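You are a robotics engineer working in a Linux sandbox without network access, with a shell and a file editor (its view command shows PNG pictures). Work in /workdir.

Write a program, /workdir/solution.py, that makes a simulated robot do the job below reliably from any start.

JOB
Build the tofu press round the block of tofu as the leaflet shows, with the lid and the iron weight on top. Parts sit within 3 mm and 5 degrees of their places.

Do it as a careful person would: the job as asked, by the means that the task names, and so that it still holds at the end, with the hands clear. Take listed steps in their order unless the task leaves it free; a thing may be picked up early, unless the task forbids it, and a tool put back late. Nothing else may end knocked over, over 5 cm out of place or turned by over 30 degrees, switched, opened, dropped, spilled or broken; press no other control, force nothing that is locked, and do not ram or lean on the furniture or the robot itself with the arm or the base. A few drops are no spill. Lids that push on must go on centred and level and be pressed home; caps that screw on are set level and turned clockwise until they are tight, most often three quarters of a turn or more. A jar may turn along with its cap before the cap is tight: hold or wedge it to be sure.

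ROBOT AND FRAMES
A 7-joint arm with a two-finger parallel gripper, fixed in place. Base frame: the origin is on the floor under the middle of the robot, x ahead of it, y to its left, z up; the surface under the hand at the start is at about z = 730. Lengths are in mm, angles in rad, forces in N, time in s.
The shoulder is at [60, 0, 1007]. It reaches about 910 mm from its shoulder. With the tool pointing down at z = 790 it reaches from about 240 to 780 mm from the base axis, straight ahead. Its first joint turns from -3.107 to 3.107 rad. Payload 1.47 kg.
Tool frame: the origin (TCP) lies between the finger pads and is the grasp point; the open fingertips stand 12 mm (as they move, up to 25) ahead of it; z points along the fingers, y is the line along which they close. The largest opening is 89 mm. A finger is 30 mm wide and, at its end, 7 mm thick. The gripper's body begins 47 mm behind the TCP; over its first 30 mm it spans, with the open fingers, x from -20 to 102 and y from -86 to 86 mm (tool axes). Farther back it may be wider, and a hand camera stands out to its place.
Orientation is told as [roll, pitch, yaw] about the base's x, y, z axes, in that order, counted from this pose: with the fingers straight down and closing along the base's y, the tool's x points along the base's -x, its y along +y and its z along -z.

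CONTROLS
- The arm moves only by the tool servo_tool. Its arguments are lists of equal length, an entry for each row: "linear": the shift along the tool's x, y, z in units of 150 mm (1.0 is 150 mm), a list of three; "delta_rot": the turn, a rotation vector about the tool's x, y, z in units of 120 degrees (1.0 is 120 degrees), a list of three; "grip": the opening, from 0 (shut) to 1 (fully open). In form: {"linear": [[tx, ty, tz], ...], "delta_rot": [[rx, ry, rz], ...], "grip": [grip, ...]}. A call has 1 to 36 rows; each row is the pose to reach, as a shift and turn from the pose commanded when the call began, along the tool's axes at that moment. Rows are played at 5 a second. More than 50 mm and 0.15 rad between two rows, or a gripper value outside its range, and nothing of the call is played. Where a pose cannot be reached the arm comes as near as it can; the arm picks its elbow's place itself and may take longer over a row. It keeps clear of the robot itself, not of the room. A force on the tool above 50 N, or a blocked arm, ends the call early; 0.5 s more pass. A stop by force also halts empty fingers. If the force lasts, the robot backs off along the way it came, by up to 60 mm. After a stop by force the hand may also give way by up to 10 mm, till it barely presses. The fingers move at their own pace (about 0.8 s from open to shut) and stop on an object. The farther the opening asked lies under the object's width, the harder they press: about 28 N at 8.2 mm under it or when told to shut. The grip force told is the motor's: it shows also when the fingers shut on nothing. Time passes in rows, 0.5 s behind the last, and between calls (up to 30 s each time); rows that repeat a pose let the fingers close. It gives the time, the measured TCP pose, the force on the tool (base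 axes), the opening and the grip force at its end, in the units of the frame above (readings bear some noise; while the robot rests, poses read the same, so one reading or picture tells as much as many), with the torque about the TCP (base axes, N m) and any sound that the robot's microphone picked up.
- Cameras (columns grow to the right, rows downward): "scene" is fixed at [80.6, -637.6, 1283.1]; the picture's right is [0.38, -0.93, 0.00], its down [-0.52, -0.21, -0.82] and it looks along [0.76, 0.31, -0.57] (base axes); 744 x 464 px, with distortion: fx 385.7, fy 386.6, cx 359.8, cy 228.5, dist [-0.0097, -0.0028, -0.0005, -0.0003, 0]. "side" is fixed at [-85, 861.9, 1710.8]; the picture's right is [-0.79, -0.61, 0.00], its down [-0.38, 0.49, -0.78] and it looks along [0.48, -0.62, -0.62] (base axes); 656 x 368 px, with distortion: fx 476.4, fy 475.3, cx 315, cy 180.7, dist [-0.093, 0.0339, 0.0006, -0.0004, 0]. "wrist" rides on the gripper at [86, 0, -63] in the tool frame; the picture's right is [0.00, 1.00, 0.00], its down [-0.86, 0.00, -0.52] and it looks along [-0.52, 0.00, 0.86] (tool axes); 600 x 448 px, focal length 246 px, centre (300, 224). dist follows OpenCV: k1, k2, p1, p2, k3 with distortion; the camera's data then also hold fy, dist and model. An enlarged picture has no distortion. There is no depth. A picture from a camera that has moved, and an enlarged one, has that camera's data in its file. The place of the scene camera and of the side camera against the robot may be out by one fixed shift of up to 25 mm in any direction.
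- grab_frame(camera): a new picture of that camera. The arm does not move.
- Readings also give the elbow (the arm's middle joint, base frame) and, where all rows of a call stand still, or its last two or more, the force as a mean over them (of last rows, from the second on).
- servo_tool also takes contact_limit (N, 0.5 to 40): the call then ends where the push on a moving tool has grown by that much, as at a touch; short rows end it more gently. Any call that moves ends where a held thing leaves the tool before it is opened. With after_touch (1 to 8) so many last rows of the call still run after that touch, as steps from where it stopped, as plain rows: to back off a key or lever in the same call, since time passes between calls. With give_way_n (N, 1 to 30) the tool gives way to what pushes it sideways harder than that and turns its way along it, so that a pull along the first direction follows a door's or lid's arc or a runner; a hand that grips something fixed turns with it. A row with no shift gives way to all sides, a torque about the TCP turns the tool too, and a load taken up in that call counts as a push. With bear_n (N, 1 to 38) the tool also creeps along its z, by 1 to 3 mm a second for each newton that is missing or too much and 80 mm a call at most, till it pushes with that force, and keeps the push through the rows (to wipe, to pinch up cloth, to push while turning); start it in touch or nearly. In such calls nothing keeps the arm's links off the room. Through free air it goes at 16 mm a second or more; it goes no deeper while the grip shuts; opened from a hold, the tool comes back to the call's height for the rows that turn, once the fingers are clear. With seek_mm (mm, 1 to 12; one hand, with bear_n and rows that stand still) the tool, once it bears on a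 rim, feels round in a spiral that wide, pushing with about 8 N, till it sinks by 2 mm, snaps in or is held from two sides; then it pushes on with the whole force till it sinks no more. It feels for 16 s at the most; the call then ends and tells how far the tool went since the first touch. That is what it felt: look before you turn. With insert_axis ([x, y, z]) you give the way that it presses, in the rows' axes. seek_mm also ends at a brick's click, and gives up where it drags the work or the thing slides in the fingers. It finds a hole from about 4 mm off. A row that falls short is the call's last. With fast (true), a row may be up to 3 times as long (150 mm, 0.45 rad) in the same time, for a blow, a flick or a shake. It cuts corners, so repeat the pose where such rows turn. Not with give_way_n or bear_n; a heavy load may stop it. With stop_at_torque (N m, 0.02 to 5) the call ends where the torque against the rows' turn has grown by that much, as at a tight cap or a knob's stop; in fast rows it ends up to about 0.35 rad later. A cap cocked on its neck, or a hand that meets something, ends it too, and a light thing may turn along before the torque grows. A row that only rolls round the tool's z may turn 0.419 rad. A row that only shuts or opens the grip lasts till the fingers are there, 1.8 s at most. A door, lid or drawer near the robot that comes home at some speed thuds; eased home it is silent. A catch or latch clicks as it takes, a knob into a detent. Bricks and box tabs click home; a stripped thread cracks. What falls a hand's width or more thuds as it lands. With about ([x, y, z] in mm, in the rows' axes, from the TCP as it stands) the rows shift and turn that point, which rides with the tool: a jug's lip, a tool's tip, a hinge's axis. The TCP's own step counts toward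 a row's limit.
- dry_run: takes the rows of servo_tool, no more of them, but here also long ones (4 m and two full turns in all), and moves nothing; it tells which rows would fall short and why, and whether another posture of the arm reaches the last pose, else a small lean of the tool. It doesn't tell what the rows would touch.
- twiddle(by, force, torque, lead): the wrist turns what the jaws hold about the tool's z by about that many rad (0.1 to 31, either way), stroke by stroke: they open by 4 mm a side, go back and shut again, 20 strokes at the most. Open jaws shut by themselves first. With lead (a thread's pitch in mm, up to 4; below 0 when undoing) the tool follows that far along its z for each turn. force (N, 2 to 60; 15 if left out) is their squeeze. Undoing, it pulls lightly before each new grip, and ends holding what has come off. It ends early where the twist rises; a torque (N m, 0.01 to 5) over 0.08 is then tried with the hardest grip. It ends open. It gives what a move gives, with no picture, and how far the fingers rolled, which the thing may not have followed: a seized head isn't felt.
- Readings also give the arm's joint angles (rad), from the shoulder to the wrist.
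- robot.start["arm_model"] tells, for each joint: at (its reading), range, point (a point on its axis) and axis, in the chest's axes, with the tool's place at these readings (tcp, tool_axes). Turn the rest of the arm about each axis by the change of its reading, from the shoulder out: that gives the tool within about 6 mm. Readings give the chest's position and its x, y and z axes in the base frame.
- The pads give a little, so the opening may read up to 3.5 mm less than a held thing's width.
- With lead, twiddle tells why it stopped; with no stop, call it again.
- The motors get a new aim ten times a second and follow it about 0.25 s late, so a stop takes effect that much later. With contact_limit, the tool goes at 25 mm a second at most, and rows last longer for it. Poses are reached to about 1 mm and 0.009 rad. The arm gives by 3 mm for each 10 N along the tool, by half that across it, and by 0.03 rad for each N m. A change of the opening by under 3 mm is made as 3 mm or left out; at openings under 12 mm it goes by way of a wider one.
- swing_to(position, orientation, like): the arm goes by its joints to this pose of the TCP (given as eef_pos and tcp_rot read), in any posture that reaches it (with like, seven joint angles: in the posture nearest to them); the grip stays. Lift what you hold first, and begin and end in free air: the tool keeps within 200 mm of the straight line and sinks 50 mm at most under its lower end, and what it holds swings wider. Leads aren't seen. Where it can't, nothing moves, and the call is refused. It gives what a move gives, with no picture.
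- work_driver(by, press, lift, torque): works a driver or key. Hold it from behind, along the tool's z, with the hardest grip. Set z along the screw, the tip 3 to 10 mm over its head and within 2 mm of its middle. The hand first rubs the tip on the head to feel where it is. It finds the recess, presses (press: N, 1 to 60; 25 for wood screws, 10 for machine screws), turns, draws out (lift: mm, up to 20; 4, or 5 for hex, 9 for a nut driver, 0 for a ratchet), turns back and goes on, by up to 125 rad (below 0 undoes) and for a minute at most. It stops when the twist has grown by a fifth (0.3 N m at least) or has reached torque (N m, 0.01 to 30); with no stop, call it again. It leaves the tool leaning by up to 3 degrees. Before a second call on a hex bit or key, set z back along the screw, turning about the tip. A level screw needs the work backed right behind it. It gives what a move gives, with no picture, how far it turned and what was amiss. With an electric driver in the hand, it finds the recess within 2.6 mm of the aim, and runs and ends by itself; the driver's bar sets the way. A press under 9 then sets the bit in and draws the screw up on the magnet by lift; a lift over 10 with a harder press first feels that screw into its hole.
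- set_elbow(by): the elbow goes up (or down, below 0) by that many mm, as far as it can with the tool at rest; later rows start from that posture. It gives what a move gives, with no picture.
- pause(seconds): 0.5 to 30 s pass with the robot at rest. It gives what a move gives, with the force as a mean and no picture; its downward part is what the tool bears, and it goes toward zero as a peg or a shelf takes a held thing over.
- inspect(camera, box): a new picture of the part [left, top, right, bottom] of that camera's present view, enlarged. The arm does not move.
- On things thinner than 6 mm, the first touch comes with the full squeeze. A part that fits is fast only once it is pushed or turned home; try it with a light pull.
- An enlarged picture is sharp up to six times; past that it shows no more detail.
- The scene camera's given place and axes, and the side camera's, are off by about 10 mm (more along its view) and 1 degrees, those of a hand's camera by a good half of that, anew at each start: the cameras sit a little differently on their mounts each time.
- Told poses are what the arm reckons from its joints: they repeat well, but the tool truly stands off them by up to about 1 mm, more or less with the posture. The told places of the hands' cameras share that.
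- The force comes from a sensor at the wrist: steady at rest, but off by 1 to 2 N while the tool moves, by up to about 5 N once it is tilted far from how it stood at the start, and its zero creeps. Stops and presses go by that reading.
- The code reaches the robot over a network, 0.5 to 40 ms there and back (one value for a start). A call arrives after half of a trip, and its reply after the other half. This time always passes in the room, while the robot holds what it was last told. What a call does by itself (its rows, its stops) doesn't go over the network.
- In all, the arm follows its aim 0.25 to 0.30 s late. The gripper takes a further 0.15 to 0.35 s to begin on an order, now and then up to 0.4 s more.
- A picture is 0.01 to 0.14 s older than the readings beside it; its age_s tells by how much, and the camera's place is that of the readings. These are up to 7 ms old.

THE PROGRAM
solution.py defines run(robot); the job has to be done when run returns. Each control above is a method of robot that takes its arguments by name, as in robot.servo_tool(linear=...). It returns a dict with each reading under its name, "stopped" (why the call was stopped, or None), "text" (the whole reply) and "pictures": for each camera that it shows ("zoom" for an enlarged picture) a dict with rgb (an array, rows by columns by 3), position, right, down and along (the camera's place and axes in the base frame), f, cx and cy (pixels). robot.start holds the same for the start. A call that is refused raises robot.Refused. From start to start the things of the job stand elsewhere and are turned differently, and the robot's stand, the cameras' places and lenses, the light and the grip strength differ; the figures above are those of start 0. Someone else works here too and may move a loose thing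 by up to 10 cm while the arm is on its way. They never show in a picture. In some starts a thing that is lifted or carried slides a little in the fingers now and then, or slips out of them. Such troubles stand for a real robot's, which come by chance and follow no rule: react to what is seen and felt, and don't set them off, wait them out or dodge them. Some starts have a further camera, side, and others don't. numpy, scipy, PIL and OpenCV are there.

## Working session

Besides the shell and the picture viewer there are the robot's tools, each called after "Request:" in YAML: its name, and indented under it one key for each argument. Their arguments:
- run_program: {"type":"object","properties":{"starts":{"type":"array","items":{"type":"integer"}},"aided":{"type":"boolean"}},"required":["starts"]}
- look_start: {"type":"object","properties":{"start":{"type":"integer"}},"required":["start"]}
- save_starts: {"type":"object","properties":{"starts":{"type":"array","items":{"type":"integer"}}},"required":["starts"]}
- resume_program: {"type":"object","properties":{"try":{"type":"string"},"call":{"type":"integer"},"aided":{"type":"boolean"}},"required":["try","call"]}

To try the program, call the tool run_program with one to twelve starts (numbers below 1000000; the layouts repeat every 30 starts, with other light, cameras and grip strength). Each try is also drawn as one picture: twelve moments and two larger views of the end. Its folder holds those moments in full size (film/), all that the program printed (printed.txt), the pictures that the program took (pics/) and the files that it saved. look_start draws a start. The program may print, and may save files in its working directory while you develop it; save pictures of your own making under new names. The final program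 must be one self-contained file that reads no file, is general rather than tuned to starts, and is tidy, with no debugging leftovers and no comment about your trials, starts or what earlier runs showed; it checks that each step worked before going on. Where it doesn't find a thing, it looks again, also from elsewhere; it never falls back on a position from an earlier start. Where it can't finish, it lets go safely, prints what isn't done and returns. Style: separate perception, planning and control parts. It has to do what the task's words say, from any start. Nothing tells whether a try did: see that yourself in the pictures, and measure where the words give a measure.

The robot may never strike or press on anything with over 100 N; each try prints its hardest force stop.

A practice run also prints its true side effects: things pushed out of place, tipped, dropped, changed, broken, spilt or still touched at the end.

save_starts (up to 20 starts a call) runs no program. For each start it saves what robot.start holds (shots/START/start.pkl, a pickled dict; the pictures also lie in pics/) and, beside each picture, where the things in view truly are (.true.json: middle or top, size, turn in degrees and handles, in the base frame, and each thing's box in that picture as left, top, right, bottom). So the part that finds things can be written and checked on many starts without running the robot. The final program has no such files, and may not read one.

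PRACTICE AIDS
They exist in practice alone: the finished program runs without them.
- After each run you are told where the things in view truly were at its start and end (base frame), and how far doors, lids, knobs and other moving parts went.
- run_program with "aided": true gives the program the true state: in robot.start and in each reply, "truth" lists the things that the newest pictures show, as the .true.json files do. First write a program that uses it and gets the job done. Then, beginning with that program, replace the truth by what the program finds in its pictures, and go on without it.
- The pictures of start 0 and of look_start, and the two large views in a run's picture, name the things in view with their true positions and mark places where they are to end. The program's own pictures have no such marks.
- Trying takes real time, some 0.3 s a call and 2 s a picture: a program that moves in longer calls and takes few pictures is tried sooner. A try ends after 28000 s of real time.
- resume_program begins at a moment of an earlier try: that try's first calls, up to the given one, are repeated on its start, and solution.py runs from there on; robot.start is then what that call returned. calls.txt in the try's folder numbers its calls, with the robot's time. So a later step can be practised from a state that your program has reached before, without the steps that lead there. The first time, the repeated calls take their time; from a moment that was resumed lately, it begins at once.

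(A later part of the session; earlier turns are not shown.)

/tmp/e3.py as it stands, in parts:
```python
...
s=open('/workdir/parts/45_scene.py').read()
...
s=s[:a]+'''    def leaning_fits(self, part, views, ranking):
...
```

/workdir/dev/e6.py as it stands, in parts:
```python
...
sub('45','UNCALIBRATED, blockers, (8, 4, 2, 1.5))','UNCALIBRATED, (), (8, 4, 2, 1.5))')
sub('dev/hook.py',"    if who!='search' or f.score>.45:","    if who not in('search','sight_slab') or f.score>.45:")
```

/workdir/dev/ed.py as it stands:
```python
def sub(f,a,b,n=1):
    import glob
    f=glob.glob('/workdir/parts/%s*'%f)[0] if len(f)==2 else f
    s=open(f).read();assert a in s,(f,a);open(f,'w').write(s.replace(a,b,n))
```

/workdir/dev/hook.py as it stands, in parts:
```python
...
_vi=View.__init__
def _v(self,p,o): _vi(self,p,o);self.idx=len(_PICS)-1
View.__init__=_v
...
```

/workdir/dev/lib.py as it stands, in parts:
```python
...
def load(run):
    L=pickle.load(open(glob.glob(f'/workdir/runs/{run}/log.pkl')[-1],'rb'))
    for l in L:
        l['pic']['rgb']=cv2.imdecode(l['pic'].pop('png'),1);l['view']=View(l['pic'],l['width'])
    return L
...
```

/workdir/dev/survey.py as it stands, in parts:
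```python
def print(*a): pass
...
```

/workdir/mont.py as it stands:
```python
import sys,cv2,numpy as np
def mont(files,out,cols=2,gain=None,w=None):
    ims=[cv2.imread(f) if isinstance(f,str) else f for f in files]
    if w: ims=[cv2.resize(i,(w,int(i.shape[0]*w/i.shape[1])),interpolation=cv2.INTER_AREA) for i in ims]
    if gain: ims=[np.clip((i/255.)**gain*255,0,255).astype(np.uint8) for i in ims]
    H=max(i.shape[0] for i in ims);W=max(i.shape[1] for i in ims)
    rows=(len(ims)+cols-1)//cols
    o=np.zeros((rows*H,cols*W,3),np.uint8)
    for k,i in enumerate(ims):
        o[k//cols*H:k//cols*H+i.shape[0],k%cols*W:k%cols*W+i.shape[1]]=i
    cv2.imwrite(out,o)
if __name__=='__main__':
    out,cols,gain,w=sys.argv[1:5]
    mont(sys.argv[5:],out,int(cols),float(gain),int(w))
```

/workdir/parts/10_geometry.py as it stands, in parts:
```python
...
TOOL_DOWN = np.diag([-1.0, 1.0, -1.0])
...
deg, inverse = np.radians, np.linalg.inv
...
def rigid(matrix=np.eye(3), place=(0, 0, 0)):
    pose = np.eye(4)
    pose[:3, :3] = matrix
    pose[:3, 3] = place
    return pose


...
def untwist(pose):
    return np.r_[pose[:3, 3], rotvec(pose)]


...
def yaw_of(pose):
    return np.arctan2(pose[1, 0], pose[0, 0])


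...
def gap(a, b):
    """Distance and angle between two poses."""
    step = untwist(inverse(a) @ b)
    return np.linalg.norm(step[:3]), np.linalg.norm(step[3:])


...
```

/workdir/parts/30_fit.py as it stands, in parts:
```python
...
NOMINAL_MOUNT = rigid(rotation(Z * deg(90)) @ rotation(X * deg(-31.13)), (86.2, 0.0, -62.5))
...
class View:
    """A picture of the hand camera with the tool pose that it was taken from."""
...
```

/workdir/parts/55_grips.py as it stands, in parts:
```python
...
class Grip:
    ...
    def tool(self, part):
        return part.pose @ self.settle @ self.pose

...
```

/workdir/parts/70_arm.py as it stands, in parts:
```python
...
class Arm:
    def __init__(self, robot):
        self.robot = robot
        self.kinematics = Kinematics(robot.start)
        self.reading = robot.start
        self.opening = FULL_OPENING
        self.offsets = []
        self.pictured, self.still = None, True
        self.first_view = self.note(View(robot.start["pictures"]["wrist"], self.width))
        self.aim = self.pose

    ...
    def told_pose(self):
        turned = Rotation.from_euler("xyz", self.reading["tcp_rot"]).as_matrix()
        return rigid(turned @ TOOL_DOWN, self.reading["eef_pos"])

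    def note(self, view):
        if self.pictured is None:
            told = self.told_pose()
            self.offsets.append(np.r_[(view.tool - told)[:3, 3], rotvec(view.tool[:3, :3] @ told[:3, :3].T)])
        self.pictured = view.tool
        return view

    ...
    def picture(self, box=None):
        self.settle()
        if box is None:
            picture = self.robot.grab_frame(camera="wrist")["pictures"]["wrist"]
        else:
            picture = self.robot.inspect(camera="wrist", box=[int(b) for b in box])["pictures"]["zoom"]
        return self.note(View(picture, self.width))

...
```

```bash
cd /workdir/dev; export PYTHONPATH=$PYTHONPATH:/workdir:/workdir/dev; cat > t61.py <<'P'
from lib import *
import os
for d in sorted(glob.glob('/workdir/runs/06[056]_*/log.pkl')):
    D=pickle.load(open(d,'rb'));out={}
    for f in D['fits']:
        if f['who']=='track_held' and f['name'] in('ring weight','lid') and f['score']>.7:
            p=D['pics'][f['views'][0]]
            t=[t for t in p['truth'] or [] if f['name'].split()[0] in t['name']]
            if not t: continue
            c=(f['pose']@f['solids'][0][0])[:3,3];q=dict(p['pic']);q['rgb']=np.zeros((2,2,3),np.uint8);tool=View(q,0).tool
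            tc=np.array(t[0]['centre'],float);tc[2]=t[0]['foot_top_z'][0]+(15 if 'ring' in f['name'] else 6)
            e=(c-tc)@tool[:3,:3]
            if abs(e).max()<6: out.setdefault(f['name'],[]).append(e)
        if f['who']=='alone': m=f['mount']
    print(d.split('/')[-2],' '.join('%s %2d %s'%(k[:3],len(v),np.round(np.mean(v,0),1)) for k,v in out.items()),'mount',np.round(untwist(inverse(NOMINAL_MOUNT)@m)*[1,1,1,57.3,57.3,57.3],1))
P
python3 t61.py; sed -n 1,60p ../parts/30_fit.py
```

```text
060_start124 lid  6 [-0.8 -0.5  1.4] rin  3 [-1.2 -0.1  1.7] mount [ 1.2 -4.3  1.   0.4  0.1  0.1]
060_start125 lid  6 [-0.3  0.2  1.4] rin  7 [-0.5  0.6  1.3] mount [-8.2  6.5 -0.6  0.  -0.   0.4]
060_start126  mount [-4.1  0.7 -6.8  0.2  0.1  0.4]
060_start127 lid  6 [-0.3 -1.6  0.9] rin  3 [-1.3 -1.3  1.4] mount [-1.1  0.3  7.3  0.6  0.1 -0.1]
060_start128 lid  6 [0.4 0.5 1.6] rin  3 [0.8 0.3 1.4] mount [ 3.4  2.7  1.2  0.1 -0.1 -0.4]
060_start129 lid  9 [ 0.5 -0.4  0.4] rin  5 [-0.4  0.1  1.1] mount [-1.3 -3.2  5.9 -0.1  0.1  0.4]
060_start130 lid  6 [-0.3 -0.1  1.3] rin  9 [-0.6  0.2  1. ] mount [-2.7 -4.3  3.8 -0.2 -0.   0.3]
060_start131 lid  6 [-0.7  1.3  0.2] rin  3 [-1.6  0.7  0.3] mount [-0.1  1.8 13.5 -0.2  0.5  0.1]
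060_start132 lid  6 [-0.5  0.3  1.4] rin  3 [-0.4  0.1  1. ] mount [ 6.4 -1.4  6.   0.5  0.2 -0.5]
060_start133 lid  6 [0.3 0.1 2.1] rin  3 [-0.2  0.3  2. ] mount [ 3.7 -3.2 -5.4 -0.2  0.4 -0.8]
065_start134 lid  6 [-1.2 -0.5  1.5] rin  3 [-1.2 -0.7  0.8] mount [-2.7 -4.8 13.1  0.2  0.  -0.7]
065_start135 lid  5 [-0.1 -0.2  1.3] rin  3 [-0.6 -0.1  1.6] mount [ 1.2  3.2 -1.7 -0.  -0.5  0.3]
065_start136 lid  6 [-0.9 -0.6  0.9] rin  3 [-1.1 -0.5  0.6] mount [ 2.8  2.1 -9.8  0.2  0.3  0.1]
065_start137 lid  6 [-0.4  0.7  1.3] rin  3 [-0.9  1.2  1.7] mount [-0.2 -4.1  1.7  0.  -0.8  0.2]
065_start138 lid  7 [-1.   1.7  1.6] rin  3 [-1.7  0.5  0.9] mount [ 0.  -0.6  2.8 -0.1 -0.4  0.3]
065_start139 lid  7 [-0.1  0.3  1.2] rin  5 [ 0.  -0.4  0.6] mount [ 2.1  0.6 -2.7 -0.5  0.2  0.2]
065_start150 lid  3 [-1.6 -1.2  2.4] rin  4 [-1.8 -1.3  1.6] mount [-4.9 -0.9 -8.8  0.3  0.4  0.6]
065_start151 lid  7 [-1.4 -0.2  1.6] rin  4 [-1.6  0.2  0.9] mount [ -1.5  -3.7 -11.    0.3  -0.8  -0.2]
065_start152 lid  6 [-1.2  1.1  1.5] rin  3 [-1.2  0.9  0.8] mount [ 0.9  3.2 -6.7  0.4 -0.3 -0.1]
065_start153 lid 12 [-0.6 -0.4  1.6] rin  3 [-1.   0.2  1.6] mount [-3.7 -0.8 11.1 -0.1 -0.  -0.3]
065_start154 lid  6 [-0.5  0.3  1.5] rin  3 [-0.3  0.3  1.4] mount [-0.8 -0.2 -3.5 -0.1 -0.1  0. ]
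065_start155 lid  6 [-0.1  0.2  2. ] rin  6 [-0.7  0.5  1.7] mount [ 0.3  4.2  1.6  0.  -0.2  0.3]
066_start156 lid  6 [-0.6  0.7  1.3] rin  2 [-1.2  1.2  1.4] mount [ 1.5 -1.4 -1.5 -0.6  0.3 -0.3]
066_start157 lid  6 [-0.4  1.2  1.2] rin  3 [-1.   1.1  1.7] mount [-0.8  3.5 -3.5 -0.2 -0.6 -0.1]
066_start158 lid 59 [-0.6  0.5  1.5] rin 72 [-0.7  1.   1.6] mount [-1.5  9.8  2.2  0.1 -0.2  0. ]
066_start159 lid  7 [-0.5  0.1  1.1] rin  4 [-0.7  0.5  1. ] mount [ 3.3  0.1  4.5 -0.2  0.5  0. ]
066_start160 lid  6 [-0.1  0.5  1.5] rin  3 [-0.6  0.5  1.6] mount [-8.2 -0.6 -5.9  0.9 -0.9  0.3]
066_start161 lid  6 [-0.5  0.7  1.8] rin  3 [-0.7  0.3  1.1] mount [-0.6 -1.2 -5.2  0.6 -0.7  0.5]
066_start162 lid  4 [ 0.2 -0.2  1.7] rin  3 [-0.   0.2  2.4] mount [ 7.2 -2.6 -1.2 -0.1  0.1 -0. ]
066_start163 lid  6 [0.  0.7 1.4] rin  3 [-0.5  0.6  1.6] mount [ 3.4 -0.   2.7 -0.4 -0.5 -0.1]
066_start164 lid  7 [0.4 0.5 1.7] rin  3 [-0.4 -0.2  2.2] mount [ 2.1  2.4 -1.   0.4  0.1  0.4]
066_start165 lid  8 [ 0.  -0.1  0.8] rin  4 [-0.3 -0.1  0.6] mount [ 0.8 -3.6 -5.9  0.3 -0.6  0.2]
066_start166 lid  4 [-0.4  0.6  2. ] rin  3 [-0.9  0.2  1.3] mount [ 0.1 -5.6 -2.5  0.2 -0.4 -0.4]
066_start167 lid  5 [-0.4 -1.3  1.4] rin  4 [-1.2 -0.9  1.2] mount [-1.9 -0.2  8.6 -0.  -0.2  0.3]

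# =============================================================================
# Perception: fitting part models to the edges in hand camera pictures
# =============================================================================

NOMINAL_MOUNT = rigid(rotation(Z * deg(90)) @ rotation(X * deg(-31.13)), (86.2, 0.0, -62.5))
FIXED = 1e-5


class View:
    """A picture of the hand camera with the tool pose that it was taken from."""

    def __init__(self, picture, opening):
        axes = np.array([picture[k] for k in ("right", "down", "along")]).T
        told = rigid(Rotation.from_matrix(axes).as_matrix(), picture["position"])
        self.tool = told @ inverse(NOMINAL_MOUNT)
        self.opening = opening
        self.f = picture["f"]
        self.centre = np.array([picture["cx"], picture["cy"]]) - 0.5
        self.rgb = np.asarray(picture["rgb"])
        self.size = np.array(self.rgb.shape[1::-1])
        self.blurs = {}
        self.tints = None
        self.load = []

    def covers(self, grow):
        """The boxes of the fingers, and of what they carry in a view of other things."""
        return finger_boxes(self.tool, self.opening, grow) + self.load

    def blurred(self, sigma):
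        if sigma not in self.blurs:
            self.blurs[sigma] = cv2.GaussianBlur(self.rgb.astype(np.float32), (0, 0), sigma)
        return self.blurs[sigma]

    def project(self, mount, points):
        """Pixels and depths of points of the base frame."""
        local = carry(inverse(self.tool @ mount), points)
        depth = np.maximum(local[..., 2], 1e-3)
        return local[..., :2] / depth[..., None] * self.f + self.centre, depth

    def inside(self, pixels, margin=2):
        return np.all((pixels >= margin) & (pixels <= self.size - 1 - margin), axis=-1)

    def colours(self, pixels, sigma):
        grid = np.clip(pixels, -10, 5000).astype(np.float32)
        return cv2.remap(self.blurred(sigma), grid[..., 0], grid[..., 1], cv2.INTER_LINEAR,
                         borderMode=cv2.BORDER_REPLICATE)


def hidden(points, eye, boxes):
    """Which points lie behind one of the boxes, as seen from the eye."""
    result = np.zeros(len(points), bool)
    for pose, half in boxes:
        local = (points - pose[:3, 3]) @ pose[:3, :3]
        ray = (eye - pose[:3, 3]) @ pose[:3, :3] - local
        ray[np.abs(ray) < 1e-9] = 1e-9
        a, b = (-half - local) / ray, (half - local) / ray
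        enter, leave = np.minimum(a, b).max(1), np.maximum(a, b).min(1)
        result |= (enter < leave) & (leave > 0) & (enter < 1)
    return result
```

```bash
cd /workdir/dev; export PYTHONPATH=$PYTHONPATH:/workdir:/workdir/dev; cat > t62.py <<'P'
from lib import *
D=pickle.load(open('/workdir/runs/066_start158/log.pkl','rb'));last=None
for i,f in enumerate(D['fits']):
    if i>436 and f['who']=='track_held' and f['name'] in('ring weight',):
        p=D['pics'][f['views'][0]]
        t=[t for t in p['truth'] or [] if f['name'].split()[0] in t['name']]
        if not t: continue
        c=(f['pose']@f['solids'][0][0])[:3,3];q=dict(p['pic']);q['rgb']=np.zeros((2,2,3),np.uint8);tool=View(q,0).tool
        tc=np.array(t[0]['centre'],float);tc[2]=t[0]['foot_top_z'][0]+15
        lid=[t['centre'][:2] for t in p['truth'] if 'lid' in t['name']]
        if i<600: print(i,p['n'],'%.2f'%f['score'],'est',np.round(c,1),'true',tc,'err',np.round((c-tc)@tool[:3,:3],1),'tool',np.round(tool[:3,3],1),np.round(tool[:2,0],1),lid)
P
python3 t62.py
```

```text
439 482 0.86 est [ 685.3 -291.1  863. ] true [ 686. -291.  864.] err [-0.7  0.3  1. ] tool [ 686.9 -290.9  875.8] [ 0.9 -0.4] [[671.0, 120.0]]
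441 488 0.85 est [671.6 119.4 898.3] true [672. 119. 900.] err [-0.5  0.3  1.7] tool [672.8 118.2 911.1] [ 0.2 -1. ] [[671.0, 120.0]]
443 492 0.85 est [671.1 120.2 882.1] true [672. 119. 883.] err [-1.3  0.6  0.9] tool [672.3 119.  894.9] [ 0.2 -1. ] [[672.0, 119.0]]
445 498 0.84 est [671.1 120.  898.9] true [672. 119. 900.] err [-1.2  0.7  1.1] tool [672.2 118.8 911.7] [ 0.2 -1. ] [[672.0, 119.0]]
447 502 0.81 est [671.2 119.7 844.7] true [672. 119. 846.] err [-0.9  0.7  1.3] tool [672.2 118.7 857.4] [ 0.2 -1. ] [[672.0, 119.0]]
467 543 0.82 est [670.5 119.2 862.7] true [672. 118. 864.] err [-1.6  1.2  1.3] tool [671.4 118.8 875.9] [ 0.3 -1. ] [[671.0, 119.0]]
469 550 0.83 est [670.4 125.2 894.2] true [669. 125. 896.] err [-0.1  1.4  1.8] tool [669.6 125.4 912.3] [-0.2  1. ] [[673.0, 121.0]]
470 550 0.83 est [670.4 125.2 894.2] true [669. 125. 896.] err [-0.1  1.4  1.8] tool [669.6 125.4 912.3] [-0.2  1. ] [[673.0, 121.0]]
471 550 0.83 est [670.4 125.2 894.2] true [669. 125. 896.] err [-0.1  1.4  1.8] tool [669.6 125.4 912.3] [-0.2  1. ] [[673.0, 121.0]]
472 550 0.43 est [668.8 125.5 887.7] true [669. 125. 896.] err [ 0.5 -0.1  8.3] tool [669.6 125.4 912.3] [-0.2  1. ] [[673.0, 121.0]]
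473 550 0.83 est [670.4 125.2 894.2] true [669. 125. 896.] err [-0.1  1.4  1.8] tool [669.6 125.4 912.3] [-0.2  1. ] [[673.0, 121.0]]
474 550 0.83 est [670.4 125.2 894.1] true [669. 125. 896.] err [-0.2  1.4  1.8] tool [669.6 125.4 912.3] [-0.2  1. ] [[673.0, 121.0]]
475 550 0.84 est [670.4 125.1 894.1] true [669. 125. 896.] err [-0.2  1.4  1.9] tool [669.6 125.4 912.3] [-0.2  1. ] [[673.0, 121.0]]
476 550 0.66 est [669.7 125.3 891.8] true [669. 125. 896.] err [0.2 0.8 4.2] tool [669.6 125.4 912.3] [-0.2  1. ] [[673.0, 121.0]]
477 550 0.83 est [670.4 125.2 894.2] true [669. 125. 896.] err [-0.1  1.4  1.8] tool [669.6 125.4 912.3] [-0.2  1. ] [[673.0, 121.0]]
478 550 0.83 est [670.4 125.2 894.2] true [669. 125. 896.] err [-0.1  1.4  1.8] tool [669.6 125.4 912.3] [-0.2  1. ] [[673.0, 121.0]]
479 550 0.83 est [670.4 125.2 894.2] true [669. 125. 896.] err [-0.1  1.4  1.8] tool [669.6 125.4 912.3] [-0.2  1. ] [[673.0, 121.0]]
480 550 0.46 est [669.3 127.1 884.6] true [669. 125. 896.] err [ 1.9  0.8 11.4] tool [669.6 125.4 912.3] [-0.2  1. ] [[673.0, 121.0]]
482 554 0.84 est [670.1 124.7 898.2] true [669. 125. 900.] err [-0.5  1.   1.8] tool [669.3 125.  916.3] [-0.2  1. ] [[673.0, 121.0]]
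484 558 0.83 est [669.8 124.  898.8] true [669. 124. 900.] err [-0.2  0.8  1.2] tool [669.  124.2 916.9] [-0.2  1. ] [[673.0, 121.0]]
486 562 0.84 est [670.  124.  898.4] true [669. 124. 900.] err [-0.3  1.   1.6] tool [669.2 124.  916.5] [-0.2  1. ] [[673.0, 121.0]]
488 564 0.84 est [670.  124.  898.5] true [669. 124. 900.] err [-0.3  1.   1.5] tool [669.2 124.  916.6] [-0.2  1. ] [[673.0, 121.0]]
490 570 0.83 est [670.4 123.6 898.3] true [669. 124. 900.] err [-0.7  1.3  1.7] tool [669.5 123.6 916.4] [-0.2  1. ] [[673.0, 121.0]]
492 574 0.84 est [670.4 123.6 898.3] true [669. 124. 900.] err [-0.7  1.2  1.7] tool [669.5 123.6 916.4] [-0.2  1. ] [[673.0, 121.0]]
494 578 0.84 est [670.4 123.6 898.3] true [669. 124. 900.] err [-0.7  1.2  1.7] tool [669.5 123.6 916.4] [-0.2  1. ] [[673.0, 121.0]]
496 582 0.84 est [670.4 123.6 898.3] true [669. 124. 900.] err [-0.7  1.2  1.7] tool [669.5 123.6 916.4] [-0.2  1. ] [[673.0, 121.0]]
498 584 0.84 est [670.4 123.6 898.3] true [669. 124. 900.] err [-0.7  1.2  1.7] tool [669.5 123.6 916.4] [-0.2  1. ] [[673.0, 121.0]]
500 590 0.85 est [671.4 123.5 898.4] true [670. 124. 900.] err [-0.8  1.3  1.5] tool [670.6 123.6 916.5] [-0.2  1. ] [[673.0, 121.0]]
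502 594 0.85 est [670.8 122.6 898.3] true [670. 123. 900.] err [-0.6  0.7  1.7] tool [670.  122.8 916.3] [-0.2  1. ] [[673.0, 121.0]]
504 598 0.82 est [671.2 122.6 844.6] true [670. 123. 846.] err [-0.7  1.1  1.4] tool [670.4 122.8 862.7] [-0.2  1. ] [[670.0, 122.0]]
524 639 0.84 est [671.4 123.5 862.4] true [670. 124. 864.] err [-0.6  1.3  1.6] tool [670.5 124.4 875.5] [-0.1  1. ] [[670.0, 123.0]]
526 646 0.87 est [670.6 116.7 898.2] true [672. 116. 900.] err [-1.   1.2  1.8] tool [671.6 116.  911.3] [ 0.2 -1. ] [[672.0, 122.0]]
528 650 0.85 est [670.6 116.7 898.1] true [672. 116. 900.] err [-1.   1.2  1.9] tool [671.6 116.  911.3] [ 0.2 -1. ] [[672.0, 122.0]]
530 654 0.86 est [670.6 116.8 898.1] true [672. 116. 900.] err [-1.   1.2  1.9] tool [671.6 116.  911.3] [ 0.2 -1. ] [[672.0, 122.0]]
532 658 0.87 est [670.6 116.8 898.1] true [672. 116. 900.] err [-1.   1.2  1.9] tool [671.6 116.  911.3] [ 0.2 -1. ] [[672.0, 122.0]]
534 660 0.87 est [670.6 116.7 898.1] true [672. 116. 900.] err [-1.   1.2  1.9] tool [671.6 116.  911.3] [ 0.2 -1. ] [[672.0, 122.0]]
536 666 0.87 est [670.7 117.7 898.8] true [672. 117. 900.] err [-0.9  1.1  1.2] tool [671.7 116.9 911.9] [ 0.2 -1. ] [[672.0, 122.0]]
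538 670 0.85 est [670.7 117.7 898.3] true [672. 117. 900.] err [-0.9  1.1  1.7] tool [671.7 116.9 911.4] [ 0.2 -1. ] [[672.0, 122.0]]
540 674 0.86 est [670.7 117.7 898.3] true [672. 117. 900.] err [-0.9  1.1  1.7] tool [671.7 116.9 911.4] [ 0.2 -1. ] [[672.0, 122.0]]
542 678 0.88 est [670.7 117.8 898.6] true [672. 117. 900.] err [-1.   1.1  1.4] tool [671.7 117.  911.7] [ 0.2 -1. ] [[672.0, 122.0]]
544 682 0.86 est [670.6 118.5 884.8] true [671. 118. 886.] err [-0.6  0.2  1.2] tool [671.6 117.8 897.9] [ 0.2 -1. ] [[671.0, 118.0]]
546 688 0.87 est [670.5 118.1 899.5] true [671. 117. 901.] err [-1.2  0.3  1.5] tool [671.3 117.6 912.6] [ 0.2 -1. ] [[671.0, 118.0]]
548 692 0.81 est [671.1 118.6 844.7] true [672. 118. 846.] err [-0.8  0.8  1.2] tool [672.  118.1 857.8] [ 0.2 -1. ] [[671.0, 118.0]]
568 733 0.82 est [669.7 119.  862.2] true [670. 118. 864.] err [-1.1  0.1  1.8] tool [670.7 118.4 875.8] [ 0.2 -1. ] [[670.0, 118.0]]
570 740 0.84 est [668.8 124.3 897.7] true [668. 125. 899.] err [-0.9  0.6  1.3] tool [667.8 124.8 911.4] [-0.2  1. ] [[671.0, 120.0]]
572 744 0.85 est [668.8 124.2 897.2] true [668. 125. 899.] err [-1.   0.6  1.8] tool [667.8 124.7 910.9] [-0.2  1. ] [[671.0, 120.0]]
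574 748 0.84 est [668.8 124.2 897.3] true [668. 125. 899.] err [-1.   0.6  1.7] tool [667.8 124.7 910.9] [-0.2  1. ] [[671.0, 120.0]]
576 752 0.83 est [668.8 124.2 897.3] true [668. 125. 899.] err [-1.   0.6  1.7] tool [667.8 124.7 910.9] [-0.2  1. ] [[671.0, 120.0]]
578 754 0.83 est [668.8 124.2 897.3] true [668. 125. 899.] err [-1.   0.6  1.7] tool [667.8 124.7 910.9] [-0.2  1. ] [[671.0, 120.0]]
580 761 0.88 est [670.1 119.7 897.8] true [671. 119. 899.] err [-0.9  0.7  1.2] tool [671.  119.1 912.2] [ 0.2 -1. ] [[671.0, 120.0]]
582 765 0.81 est [670.  119.5 844. ] true [671. 119. 845.] err [-0.7  0.9  1. ] tool [670.9 118.9 858.3] [ 0.2 -1. ] [[671.0, 119.0]]
```

```bash
cd /workdir/dev; export PYTHONPATH=$PYTHONPATH:/workdir:/workdir/dev; cat > t63.py <<'P'
from lib import *
def offs(run):
    D=pickle.load(open(f'/workdir/runs/{run}/log.pkl','rb'));J=np.load(f'/workdir/runs/{run}/joints.npy');R=[]
    for p in D['pics']:
        j=J[J[:,0]<p['n']]
        if not len(j): continue
        q=dict(p['pic']);q['rgb']=np.zeros((2,2,3),np.uint8);tool=View(q,0).tool
        d=tool[:3,3]-j[-1,8:11];R.append(np.r_[p['n'],d,d@tool[:3,:3],np.degrees(yaw_of(tool)),j[-1,7]])
    return np.array(R)
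R=offs('066_start158')
np.set_printoptions(precision=1)
print(R[::9][:40])
for d in sorted(glob.glob('/workdir/runs/06[56]_*/log.pkl'))[::2]:
    R=offs(d.split('/')[-2]);print(d.split('/')[-2],'base',R[:,1:4].mean(0),R[:,1:4].std(0),'tool',R[:,4:7].mean(0),R[:,4:7].std(0))
P
python3 t63.py; cat ../start0/pics/000_wrist.json | head -c 900
```

```text
[[  4.   -0.2  -1.8  -1.4   1.8   0.2   1.4 -90.1   1.5]
 [ 33.    0.2   1.9  -3.    3.    0.2   1.9  90.1  -1. ]
 [ 58.    2.6   1.1  -1.8   2.8  -0.5   1.8  12.5   0.1]
 [ 77.    2.7   1.   -1.2   2.8  -0.3   1.2  12.5   0.1]
 [107.    2.6   1.1  -1.2   2.7  -0.6   1.2  12.2   0.1]
 [137.    0.4   2.5  -1.6   2.5   0.4   1.6  90.5  -0.9]
 [163.    0.5  -1.8  -0.7   1.6  -0.1   1.1 -77.9   1.8]
 [189.   -0.2   3.   -1.4   3.    0.4   1.5 102.3  -1.5]
 [206.   -0.    2.9  -1.7   2.8   0.6   1.8 102.3  -1.5]
 [237.    0.3   2.6  -2.2   2.6   0.3   2.2  90.4  -0.9]
 [263.    0.5  -2.2  -0.4   2.1  -0.1   1.  -77.8   1.7]
 [308.   -0.7   2.5  -1.2   2.5   0.5   1.2 116.9  -1.9]
 [327.   -0.8   2.7  -1.7   2.8   0.4   1.7 113.8  -1.8]
 [350.    0.8  -1.6  -1.2   1.8  -0.1   1.2 -66.    1.2]
 [367.    1.1  -1.8  -1.5   2.1  -0.3   1.5 -66.5   1.2]
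 [386.    0.9  -1.7  -1.6   1.9  -0.2   1.6 -66.5   1.2]
 [405.    0.8  -1.9  -1.3   2.1   0.    1.2 -66.5   1.2]
 [437.    2.4   1.   -1.7   2.5  -0.6   1.7   9.9  -0.1]
 [463.    0.7  -1.9  -1.4   2.   -0.3   1.4 -78.    1.3]
 [495.    0.8  -1.9  -1.1   2.1  -0.4   1.1 -78.4   1.4]
 [525.    1.   -2.1  -1.7   2.4  -0.2   1.7 -69.7   1.2]
 [554.   -0.5   2.8  -1.9   2.8   0.1   1.9 102.1  -1.6]
 [571.   -0.2   2.9  -1.2   2.9   0.4   1.2 102.2  -1.6]
 [590.   -0.3   2.8  -1.    2.8   0.3   1.  102.2  -1.6]
 [618.    0.2   2.8  -1.7   2.8   0.2   1.7  90.3  -1.4]
 [647.    0.6  -1.8  -1.4   1.9  -0.2   1.4 -78.1   1.3]
 [666.    0.8  -2.1  -1.3   2.2  -0.3   1.3 -78.1   1.3]
 [685.    0.6  -2.4  -1.7   2.4  -0.1   1.7 -78.5   1.4]
 [715.    1.   -1.9  -1.4   2.1  -0.3   1.4 -69.8   1.2]
 [744.   -0.5   2.6  -1.3   2.7   0.    1.4 102.1  -1.6]
 [762.    0.6  -2.   -1.8   2.1  -0.2   1.8 -77.9   1.4]
 [794.    0.1   3.1  -1.8   3.1   0.1   1.8  89.9  -1.4]
 [821.   -0.3   2.8  -1.7   2.8   0.2   1.7 101.8  -1.6]
 [840.   -0.3   3.2  -1.5   3.2   0.3   1.5 101.8  -1.6]
 [861.   -0.2   2.8  -0.9   2.8   0.3   0.9 101.3  -1.5]
 [895.    0.8  -1.8  -1.2   2.   -0.3   1.1 -74.2   1.4]
 [918.    0.4  -2.1  -1.4   2.2   0.    1.4 -78.4   1.4]
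 [944.    0.8  -1.6  -0.6   1.5  -0.5   1.  -77.9   1.7]]
065_start134 base [0.4 0.1 0.1] [0.2 0.3 0.3] tool [ 0.1 -0.  -0.1] [0.3 0.4 0.3]
065_start136 base [-0.3  0.2  0.1] [0.2 0.3 0.3] tool [-0.1 -0.2 -0.1] [0.4 0.3 0.3]
065_start138 base [-0.2 -0.2  0. ] [0.2 0.3 0.3] tool [-0.2  0.  -0. ] [0.3 0.3 0.3]
065_start150 base [ 0.2  0.4 -0. ] [0.3 0.3 0.3] tool [ 0.1 -0.2  0. ] [0.3 0.4 0.3]
065_start152 base [-0.1 -0.5  0.1] [0.3 0.2 0.3] tool [-0.2  0.3 -0.1] [0.4 0.3 0.3]
065_start154 base [ 0.4 -0.3 -0.1] [0.2 0.2 0.3] tool [0.  0.3 0.1] [0.4 0.2 0.3]
066_start156 base [-0.3 -0.   0.1] [0.2 0.3 0.3] tool [-0.2  0.1 -0.1] [0.2 0.3 0.3]
066_start158 base [ 0.6  0.5 -1.4] [1.  2.2 0.4] tool [ 2.5 -0.   1.4] [0.4 0.3 0.3]
066_start160 base [ 0.4  0.3 -0.2] [0.2 0.2 0.3] tool [ 0.2 -0.2  0.2] [0.4 0.3 0.3]
066_start162 base [ 0.5 -0.  -0.1] [0.2 0.3 0.3] tool [0.2 0.1 0.1] [0.4 0.4 0.3]
066_start164 base [ 0.6 -0.1 -0.2] [0.3 0.3 0.3] tool [0.4 0.  0.2] [0.4 0.5 0.3]
066_start166 base [-0.4 -0.3  0. ] [0.2 0.3 0.3] tool [-0.3 -0.  -0.1] [0.3 0.5 0.3]
{"position": [301.8, -203.7, 1140.6], "right": [-0.0004, 1.0, 0.0002], "down": [0.8564, 0.0002, 0.5164], "along": [0.5164, 0.0004, -0.8564], "f": 245.9, "cx": 300.0, "cy": 224.0, "age_s": 0.102}
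```

```bash
cd /workdir/dev; export PYTHONPATH=$PYTHONPATH:/workdir:/workdir/dev; ls ../shots | tr '\n' ' '; cat > t64.py <<'P'
from lib import *
import os
np.set_printoptions(precision=2)
for d in sorted(glob.glob('/workdir/shots/*/start.pkl'),key=lambda s:int(s.split('/')[-2])):
    S=pickle.load(open(d,'rb'));p=S['pictures']['wrist'];v=View(p,0)
    told=rigid(Rotation.from_euler('xyz',S['tcp_rot']).as_matrix()@TOOL_DOWN,S['eef_pos'])
    print(d.split('/')[-2],untwist(inverse(told)@v.tool)*[1,1,1,57.3,57.3,57.3],p['f'],p['cx'],p['cy'],p['rgb'].shape,S['width'])
P
python3 t64.py; cat > t65.py <<'P'
from lib import *
import json
np.set_printoptions(precision=1)
for d in sorted(glob.glob('/workdir/runs/0[3-6]*/joints.npy')):
    run=d.split('/')[-2]
    try: D=pickle.load(open(f'/workdir/runs/{run}/log.pkl','rb'))
    except Exception: continue
    J=np.load(d);R=[]
    if not len(J): continue
    for p in D['pics']:
        j=J[J[:,0]<p['n']]
        if not len(j): continue
        q=dict(p['pic']);q['rgb']=np.zeros((2,2,3),np.uint8);tool=View(q,0).tool
        if J.shape[1]<11: continue
        R.append((tool[:3,3]-j[-1,8:11])@tool[:3,:3])
    if R and np.abs(np.median(R,0)).max()>.7: print(run,np.median(R,0),D['pics'][0]['pic']['f'])
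    else: print('.',end='')
P
timeout 500 python3 t65.py
```

```text
0 1 10 11 12 13 14 15 16 17 18 19 2 3 4 5 6 7 8 9 0 [-0.26  0.35  0.16 -0.01  0.04  0.09] 245.9 300.0 224.0 (448, 600, 3) 88.7
1 [ 0.1   0.51  0.23 -0.04  0.09 -0.1 ] 245.9 300.0 224.0 (448, 600, 3) 88.7
2 [-0.28 -0.2   0.13  0.06  0.02  0.04] 245.9 300.0 224.0 (448, 600, 3) 88.8
3 [ 0.53  0.43  0.04 -0.01  0.02 -0.01] 245.9 300.0 224.0 (448, 600, 3) 88.8
4 [-0.06 -0.41 -0.08  0.05 -0.05  0.04] 245.9 300.0 224.0 (448, 600, 3) 88.8
5 [-0.47 -0.1  -0.   -0.   -0.07 -0.07] 245.9 300.0 224.0 (448, 600, 3) 88.9
6 [-0.52  0.34  0.21  0.01  0.07 -0.03] 245.9 300.0 224.0 (448, 600, 3) 88.7
7 [ 0.43  0.31  0.25  0.07 -0.08 -0.06] 245.9 300.0 224.0 (448, 600, 3) 88.9
8 [-0.16 -0.11  0.16  0.12  0.15 -0.02] 245.9 300.0 224.0 (448, 600, 3) 88.8
9 [ 0.3  -0.48  0.5   0.11 -0.   -0.1 ] 245.9 300.0 224.0 (448, 600, 3) 88.8
10 [-0.43  0.18  0.19  0.06  0.06 -0.1 ] 245.9 300.0 224.0 (448, 600, 3) 88.9
11 [-0.62 -0.23  0.44 -0.05 -0.11 -0.01] 245.9 300.0 224.0 (448, 600, 3) 88.8
12 [-0.16  0.78  0.05 -0.09  0.04  0.06] 245.9 300.0 224.0 (448, 600, 3) 88.7
13 [ 0.26 -0.15  0.19  0.04  0.06  0.12] 245.9 300.0 224.0 (448, 600, 3) 88.8
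14 [-0.18  0.44  0.03  0.07  0.02  0.02] 245.9 300.0 224.0 (448, 600, 3) 88.7
15 [ 0.55  0.35  0.24 -0.08 -0.04  0.09] 245.9 300.0 224.0 (448, 600, 3) 88.8
16 [ 0.14  0.35 -0.19  0.01 -0.06 -0.02] 245.9 300.0 224.0 (448, 600, 3) 88.8
17 [ 0.47  0.34 -0.14 -0.06 -0.03 -0.01] 245.9 300.0 224.0 (448, 600, 3) 88.8
18 [ 0.26 -0.2  -0.11  0.    0.06 -0.09] 245.9 300.0 224.0 (448, 600, 3) 88.8
19 [ 0.35 -0.46  0.33 -0.04  0.07  0.07] 245.9 300.0 224.0 (448, 600, 3) 88.8
........................................066_start158 [ 2.6 -0.1  1.5] 245.9
.........
```

Request:
save_starts:
  starts: [158,180,181,182,183,184,185,186,187,188,189,190,191,192,193,194,195,196,197,198]

```text
shots/158: start.pkl, pics/000_scene.true.json, pics/000_wrist.true.json, pics/000_side.true.json
shots/180: start.pkl, pics/000_scene.true.json, pics/000_wrist.true.json, pics/000_side.true.json
shots/181: start.pkl, pics/000_scene.true.json, pics/000_wrist.true.json, pics/000_side.true.json
shots/182: start.pkl, pics/000_scene.true.json, pics/000_wrist.true.json, pics/000_side.true.json
shots/183: start.pkl, pics/000_scene.true.json, pics/000_wrist.true.json, pics/000_side.true.json
shots/184: start.pkl, pics/000_scene.true.json, pics/000_wrist.true.json, pics/000_side.true.json
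shots/185: start.pkl, pics/000_scene.true.json, pics/000_wrist.true.json, pics/000_side.true.json
shots/186: start.pkl, pics/000_scene.true.json, pics/000_wrist.true.json, pics/000_side.true.json
shots/187: start.pkl, pics/000_scene.true.json, pics/000_wrist.true.json, pics/000_side.true.json
shots/188: start.pkl, pics/000_scene.true.json, pics/000_wrist.true.json, pics/000_side.true.json
shots/189: start.pkl, pics/000_scene.true.json, pics/000_wrist.true.json, pics/000_side.true.json
shots/190: start.pkl, pics/000_scene.true.json, pics/000_wrist.true.json, pics/000_side.true.json
shots/191: start.pkl, pics/000_scene.true.json, pics/000_wrist.true.json, pics/000_side.true.json
shots/192: start.pkl, pics/000_scene.true.json, pics/000_wrist.true.json, pics/000_side.true.json
shots/193: start.pkl, pics/000_scene.true.json, pics/000_wrist.true.json, pics/000_side.true.json
shots/194: start.pkl, pics/000_scene.true.json, pics/000_wrist.true.json, pics/000_side.true.json
shots/195: start.pkl, pics/000_scene.true.json, pics/000_wrist.true.json, pics/000_side.true.json
shots/196: start.pkl, pics/000_scene.true.json, pics/000_wrist.true.json, pics/000_side.true.json
shots/197: start.pkl, pics/000_scene.true.json, pics/000_wrist.true.json, pics/000_side.true.json
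shots/198: start.pkl, pics/000_scene.true.json, pics/000_wrist.true.json, pics/000_side.true.json
```

Request:
save_starts:
  starts: [210,211,212,213,214,215,216,217,218,219,220,221,222,223,224,225,226,227,228,229]

```text
shots/210: start.pkl, pics/000_scene.true.json, pics/000_wrist.true.json, pics/000_side.true.json
shots/211: start.pkl, pics/000_scene.true.json, pics/000_wrist.true.json, pics/000_side.true.json
shots/212: start.pkl, pics/000_scene.true.json, pics/000_wrist.true.json, pics/000_side.true.json
shots/213: start.pkl, pics/000_scene.true.json, pics/000_wrist.true.json, pics/000_side.true.json
shots/214: start.pkl, pics/000_scene.true.json, pics/000_wrist.true.json, pics/000_side.true.json
shots/215: start.pkl, pics/000_scene.true.json, pics/000_wrist.true.json, pics/000_side.true.json
shots/216: start.pkl, pics/000_scene.true.json, pics/000_wrist.true.json, pics/000_side.true.json
shots/217: start.pkl, pics/000_scene.true.json, pics/000_wrist.true.json, pics/000_side.true.json
shots/218: start.pkl, pics/000_scene.true.json, pics/000_wrist.true.json, pics/000_side.true.json
shots/219: start.pkl, pics/000_scene.true.json, pics/000_wrist.true.json, pics/000_side.true.json
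shots/220: start.pkl, pics/000_scene.true.json, pics/000_wrist.true.json, pics/000_side.true.json
shots/221: start.pkl, pics/000_scene.true.json, pics/000_wrist.true.json, pics/000_side.true.json
shots/222: start.pkl, pics/000_scene.true.json, pics/000_wrist.true.json, pics/000_side.true.json
shots/223: start.pkl, pics/000_scene.true.json, pics/000_wrist.true.json, pics/000_side.true.json
shots/224: start.pkl, pics/000_scene.true.json, pics/000_wrist.true.json, pics/000_side.true.json
shots/225: start.pkl, pics/000_scene.true.json, pics/000_wrist.true.json, pics/000_side.true.json
shots/226: start.pkl, pics/000_scene.true.json, pics/000_wrist.true.json, pics/000_side.true.json
shots/227: start.pkl, pics/000_scene.true.json, pics/000_wrist.true.json, pics/000_side.true.json
shots/228: start.pkl, pics/000_scene.true.json, pics/000_wrist.true.json, pics/000_side.true.json
shots/229: start.pkl, pics/000_scene.true.json, pics/000_wrist.true.json, pics/000_side.true.json
```

```bash
cd /workdir/dev; export PYTHONPATH=$PYTHONPATH:/workdir:/workdir/dev; python3 t64.py | awk '$1>19' | cut -c1-75
```

```text
158 [ 2.43  0.57  1.75 -0.12  0.03 -0.06] 245.9 300.0 224.0 (448, 600, 3) 8
180 [ 0.3   0.06 -0.23 -0.09 -0.09  0.06] 245.9 300.0 224.0 (448, 600, 3) 8
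181 [ 0.27  0.46  0.03 -0.12  0.04 -0.06] 245.9 300.0 224.0 (448, 600, 3) 8
182 [ 0.05 -0.2   0.14 -0.12 -0.04  0.  ] 245.9 300.0 224.0 (448, 600, 3) 8
183 [ 0.6   0.18  0.2   0.02 -0.    0.07] 245.9 300.0 224.0 (448, 600, 3) 8
184 [-0.25 -0.43 -0.01 -0.1  -0.02  0.08] 245.9 300.0 224.0 (448, 600, 3) 8
185 [ 0.04 -0.18  0.06 -0.01  0.04 -0.07] 245.9 300.0 224.0 (448, 600, 3) 8
186 [ 0.42  0.13  0.13 -0.05  0.02 -0.07] 245.9 300.0 224.0 (448, 600, 3) 8
187 [-0.29 -0.2  -0.15 -0.04  0.04  0.12] 245.9 300.0 224.0 (448, 600, 3) 8
188 [ 0.25  0.08  0.03  0.02 -0.05 -0.07] 245.9 300.0 224.0 (448, 600, 3) 8
189 [ 0.18 -0.36  0.03  0.07 -0.11 -0.01] 245.9 300.0 224.0 (448, 600, 3) 8
190 [ 0.54 -0.27  0.05 -0.04  0.03 -0.08] 245.9 300.0 224.0 (448, 600, 3) 8
191 [ 0.54 -0.2  -0.17 -0.04  0.05  0.02] 245.9 300.0 224.0 (448, 600, 3) 8
192 [ 0.18 -0.02  0.04  0.05 -0.11 -0.04] 245.9 300.0 224.0 (448, 600, 3) 8
193 [-0.66  0.07  0.22  0.    0.06 -0.05] 245.9 300.0 224.0 (448, 600, 3) 8
194 [-0.2   0.6   0.3  -0.   -0.    0.05] 245.9 300.0 224.0 (448, 600, 3) 8
195 [-0.73 -0.12  0.09  0.02  0.06  0.02] 245.9 300.0 224.0 (448, 600, 3) 8
196 [-0.32  0.43  0.28 -0.05 -0.02  0.02] 245.9 300.0 224.0 (448, 600, 3) 8
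197 [-0.01  0.45 -0.22 -0.03 -0.01 -0.08] 245.9 300.0 224.0 (448, 600, 3) 8
198 [-0.03 -0.25  0.3   0.03  0.07  0.01] 245.9 300.0 224.0 (448, 600, 3) 8
210 [-0.55  0.48  0.31 -0.01  0.14  0.01] 245.9 300.0 224.0 (448, 600, 3) 8
211 [-0.3   0.12  0.09 -0.07 -0.   -0.03] 245.9 300.0 224.0 (448, 600, 3) 8
212 [-0.63  0.03 -0.04 -0.02 -0.03 -0.  ] 245.9 300.0 224.0 (448, 600, 3) 8
213 [-0.35  0.62  0.24 -0.1  -0.04 -0.  ] 245.9 300.0 224.0 (448, 600, 3) 8
214 [ 0.39  0.11  0.09 -0.06 -0.01 -0.05] 245.9 300.0 224.0 (448, 600, 3) 8
215 [ 0.25  0.19 -0.07  0.07 -0.05  0.02] 245.9 300.0 224.0 (448, 600, 3) 8
216 [-0.4   0.54  0.37 -0.12 -0.09 -0.08] 245.9 300.0 224.0 (448, 600, 3) 8
217 [ 0.69 -0.04  0.12 -0.02 -0.04  0.02] 245.9 300.0 224.0 (448, 600, 3) 8
218 [-0.66 -0.2   0.36  0.    0.04  0.  ] 245.9 300.0 224.0 (448, 600, 3) 8
219 [-0.04 -0.68 -0.26  0.1  -0.04  0.1 ] 245.9 300.0 224.0 (448, 600, 3) 8
220 [-0.02  0.53  0.01  0.06  0.07  0.05] 245.9 300.0 224.0 (448, 600, 3) 8
221 [ 0.27  0.16  0.06 -0.01 -0.03  0.03] 245.9 300.0 224.0 (448, 600, 3) 8
222 [ 0.26 -0.26  0.34  0.09 -0.04  0.03] 245.9 300.0 224.0 (448, 600, 3) 8
223 [ 0.12  0.8   0.53 -0.    0.02  0.  ] 245.9 300.0 224.0 (448, 600, 3) 8
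224 [-0.34  0.    0.15 -0.06  0.08 -0.03] 245.9 300.0 224.0 (448, 600, 3) 8
225 [ 0.23  0.54  0.01 -0.01 -0.06 -0.02] 245.9 300.0 224.0 (448, 600, 3) 8
226 [-0.51 -0.16  0.08  0.04 -0.01  0.06] 245.9 300.0 224.0 (448, 600, 3) 8
227 [ 0.41 -0.31 -0.1  -0.06  0.12  0.02] 245.9 300.0 224.0 (448, 600, 3) 8
228 [0.01 0.5  0.31 0.03 0.01 0.04] 245.9 300.0 224.0 (448, 600, 3) 88.7
229 [ 0.15 -0.16  0.17  0.03  0.05 -0.07] 245.9 300.0 224.0 (448, 600, 3) 8
```

```bash
cd /workdir; export PYTHONPATH=$PYTHONPATH:/workdir:/workdir/dev; python3 - <<'P'
from ed import sub
sub('30','''class View:
    """A picture of the hand camera with the tool pose that it was taken from."""

    def __init__(self, picture, opening):
        axes = np.array([picture[k] for k in ("right", "down", "along")]).T
        told = rigid(Rotation.from_matrix(axes).as_matrix(), picture["position"])
        self.tool = told @ inverse(NOMINAL_MOUNT)
''','''def told_camera(picture):
    axes = np.array([picture[k] for k in ("right", "down", "along")]).T
    return rigid(Rotation.from_matrix(axes).as_matrix(), picture["position"])


def told_mount(picture, tool):
    """Where the robot takes its hand camera to sit: as built, unless the readings differ by more than their noise."""
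    mount = inverse(tool) @ told_camera(picture)
    return mount if np.any(np.greater(gap(mount, NOMINAL_MOUNT), (1.5, 0.008))) else NOMINAL_MOUNT


class View:
    """A picture of the hand camera with the tool pose that it was taken from."""

    def __init__(self, picture, opening, mount=NOMINAL_MOUNT):
        self.tool = told_camera(picture) @ inverse(mount)
''')
sub('70','''        self.first_view = self.note(View(robot.start["pictures"]["wrist"], self.width))
''','''        picture = robot.start["pictures"]["wrist"]
        self.told_mount = told_mount(picture, self.told_pose())
        self.first_view = self.note(picture)
''')
sub('70','''    def note(self, view):
        if self.pictured is None:''','''    def note(self, picture):
        view = View(picture, self.width, self.told_mount)
        if self.pictured is None:''')
sub('70','return self.note(View(picture, self.width))','return self.note(picture)')
sub('dev/hook.py','def _v(self,p,o): _vi(self,p,o);','def _v(self,p,o,*a): _vi(self,p,o,*a);')
P
sed -n 72,215p parts/30_fit.py
```

```text
class Edges:
    """The samples of a shape that show in a view, and the picture's edges near each."""

    STEPS = 14
    CHOICES = 3

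    def __init__(self, view, mount, shape, pose, blockers):
        self.view = view
        eye = (view.tool @ mount)[:3, 3]
        point, tangent, first, second, bright = (shape.samples[:, i:i + 3] for i in range(0, 15, 3))
        radius, as_outline, as_crease, tone = shape.samples[:, 15:].T
        sight = unit(carry(inverse(pose), eye) - point)
        shows_first, shows_second = dots(first, sight) > 0.07, dots(second, sight) > 0.07
        outline = shows_first != shows_second
        weight = outline * as_outline + (shows_first & shows_second) * as_crease
        across = unit(np.cross(tangent, sight))
        across *= np.where(dots(across, first + second) < 0, -1, 1)[:, None]
        point = point + across * radius[:, None]
        bright = bright - across * (tone * (outline & ~bright.any(1)))[:, None]

        world = carry(pose, point)
        pixels, depth = view.project(mount, world)
        keep = (weight > 0) & (depth > 20) & view.inside(pixels, 4) & (np.abs(dots(tangent, sight)) < 0.97)
        boxes = shape.boxes(pose, -1.3) + view.covers(2.0) + list(blockers)
        keep[keep] = ~hidden(world[keep], eye, boxes)

        self.points, self.weight, self.pixels = point[keep], weight[keep], pixels[keep]
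        self.scale = depth[keep] / view.f
        along = unit(view.project(mount, carry(pose, (point + 0.1 * tangent)[keep]))[0] - self.pixels)
        self.along, self.normal = along, along[:, ::-1] * (1, -1)
        lit = view.project(mount, carry(pose, (point + 0.1 * bright)[keep]))[0] - self.pixels
        self.polarity = np.sign(dots(lit, self.normal)) * bright[keep].any(1)

    def __len__(self):
        return len(self.points)

    def search(self, reach):
        """Finds the strongest picture edges within reach (mm) across each sample."""
        span = np.maximum(reach / self.scale, 4.0)
        pace = span / self.STEPS
        sigma = min((0.8, 1.3, 2.0, 3.0), key=lambda s: abs(s - np.median(pace)))
        ticks = np.arange(-self.STEPS - 1, self.STEPS + 2)
        line = self.pixels[:, None] + self.normal[:, None] * (pace[:, None] * ticks)[..., None]
        side = self.along[:, None] * 2.0 * sigma
        profile = sum(self.view.colours(line + side * k, sigma) for k in (-1, 0, 1)) / 3
        slope = np.gradient(profile, axis=1) * (2.5 * np.hypot(sigma, 0.7) / pace)[:, None, None]
        contrast = np.linalg.norm(slope, axis=2) / (np.linalg.norm(profile, axis=2).mean(1, keepdims=True) + 25)
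        wrong_way = slope[..., 0] * self.polarity[:, None] < 0
        contrast = np.where(wrong_way, 0.15 * contrast, contrast)
        before, here, after = contrast[:, :-2], contrast[:, 1:-1], contrast[:, 2:]
        peak = (here > before) & (here >= after) & self.view.inside(line[:, 1:-1])
        nudge = 0.5 * (before - after) / np.minimum(before - 2 * here + after, -1e-9)
        best = np.argsort(-here * peak, axis=1)[:, :self.CHOICES]
        strength = np.take_along_axis(here * peak, best, 1)
        self.offsets = np.take_along_axis(ticks[1:-1] + np.clip(nudge, -1, 1), best, 1) * pace[:, None]
        self.trust = strength ** 2 / (strength ** 2 + 0.06 ** 2) * np.sqrt(strength / (strength[:, :1] + 1e-9))

    def misses(self, mount, pose, tolerance):
        """For each sample, the distance (mm) to its likeliest edge and how well that fits."""
        moved = dots(self.view.project(mount, carry(pose, self.points))[0] - self.pixels, self.normal)
        miss = (self.offsets - moved[:, None]) * self.scale[:, None]
        spread = np.maximum(tolerance, 0.8 * self.scale)[:, None]
        support = self.trust / (1 + (miss / spread) ** 2) ** 2
        best = np.argmax(support, axis=1)[:, None]
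        return np.take_along_axis(miss, best, 1)[:, 0], np.take_along_axis(support, best, 1)[:, 0]

    def jacobian(self, mount, pose):
        """How the samples move across their edges (mm) with the part's and the mount's twist."""
        relative = inverse(self.view.tool @ mount) @ pose
        local = carry(relative, self.points)
        push = np.c_[self.normal, -dots(self.normal, local[:, :2]) / local[:, 2]]
        own = push @ relative[:3, :3]
        return np.c_[own, np.cross(self.points, own), -push, -np.cross(local, push)]


class Fit:
    """A fitted pose.

    Its score is the share of the visible edges that were found, or less if those
    that fix it lengthways or sideways are missing.
    """

    def __init__(self, pose, mount, score, seen):
        self.pose, self.mount, self.score, self.seen = pose, mount, score, seen


def fit_shape(shape, guess, views, mount, freedom, blockers=(), reaches=(6, 3, 1.5, 1.5),
              mount_freedom=(FIXED,) * 6, anchor=None):
    """Refines a pose, and the camera mount if that is free, until model and pictures agree.

    Freedoms are the standard deviations of the twists about the anchor (or the guess).
    """
    stiffness = 1 / np.r_[freedom, mount_freedom] ** 2
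    anchor = guess if anchor is None else anchor
    pose, first_mount, found = guess, mount, []
    for reach in reaches:
        found = [e for e in (Edges(v, mount, shape, pose, blockers) for v in views) if len(e) >= 6]
        if not found:
            return Fit(guess, first_mount, 0.0, 0.0)
        for edges in found:
            edges.search(reach)
        for tolerance in (0.7 * reach, 0.45 * reach, 0.3 * reach):
            strain = np.r_[untwist(inverse(anchor) @ pose), untwist(inverse(first_mount) @ mount)]
            normal, pull = np.diag(stiffness), -stiffness * strain
            for edges in found:
                miss, support = edges.misses(mount, pose, tolerance)
                noise = 0.2 ** 2 + (0.4 * edges.scale) ** 2 + (0.15 * tolerance) ** 2
                jacobian = edges.jacobian(mount, pose)
                weighted = jacobian.T * (0.25 * edges.weight * support / noise)
                normal += weighted @ jacobian
                pull += weighted @ miss
            step = np.linalg.solve(normal, pull)
            pose, mount = pose @ twist(step[:6]), mount @ twist(step[6:])
    weights = np.vstack([e.weight[:, None] * np.c_[np.ones(len(e)), e.jacobian(mount, pose)[:, :2] ** 2] for e in found])
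    shares = np.concatenate([e.misses(mount, pose, 1.2)[1] for e in found]) @ weights / (weights.sum(0) + 1e-9)
    return Fit(pose, mount, min(shares[0], 0.15 + shares[1:].min()), weights[:, 0].sum())


def hand_eye(views, sightings, guess):
    """The mount and the slab's level pose that explain where the slab seemed to be in each view.

    Returns them with the remaining error in mm.
    """
    marks = np.array([(x, y, 0) for x in (-80, 80) for y in (-40, 40)])
    seen = [view.project(NOMINAL_MOUNT, carry(pose, marks))[0] for view, pose in zip(views, sightings)]
    spread = np.array([6, 6, 6, 0.008, 0.008, 0.008, 20, 20, 0.5, 0.1])

    def errors(x):
        mount, points = NOMINAL_MOUNT @ twist(x[:6]), carry(guess @ level(*x[6:]), marks)
        shown = [view.project(mount, points) for view in views]
        return np.ravel([(p - q) * depth[:, None] / v.f for (p, depth), q, v in zip(shown, seen, views)])

    x = optimize.least_squares(lambda x: np.r_[errors(x) / 0.4, x / spread], np.zeros(10), x_scale="jac").x
    return NOMINAL_MOUNT @ twist(x[:6]), guess @ level(*x[6:]), errors(x).std()
```

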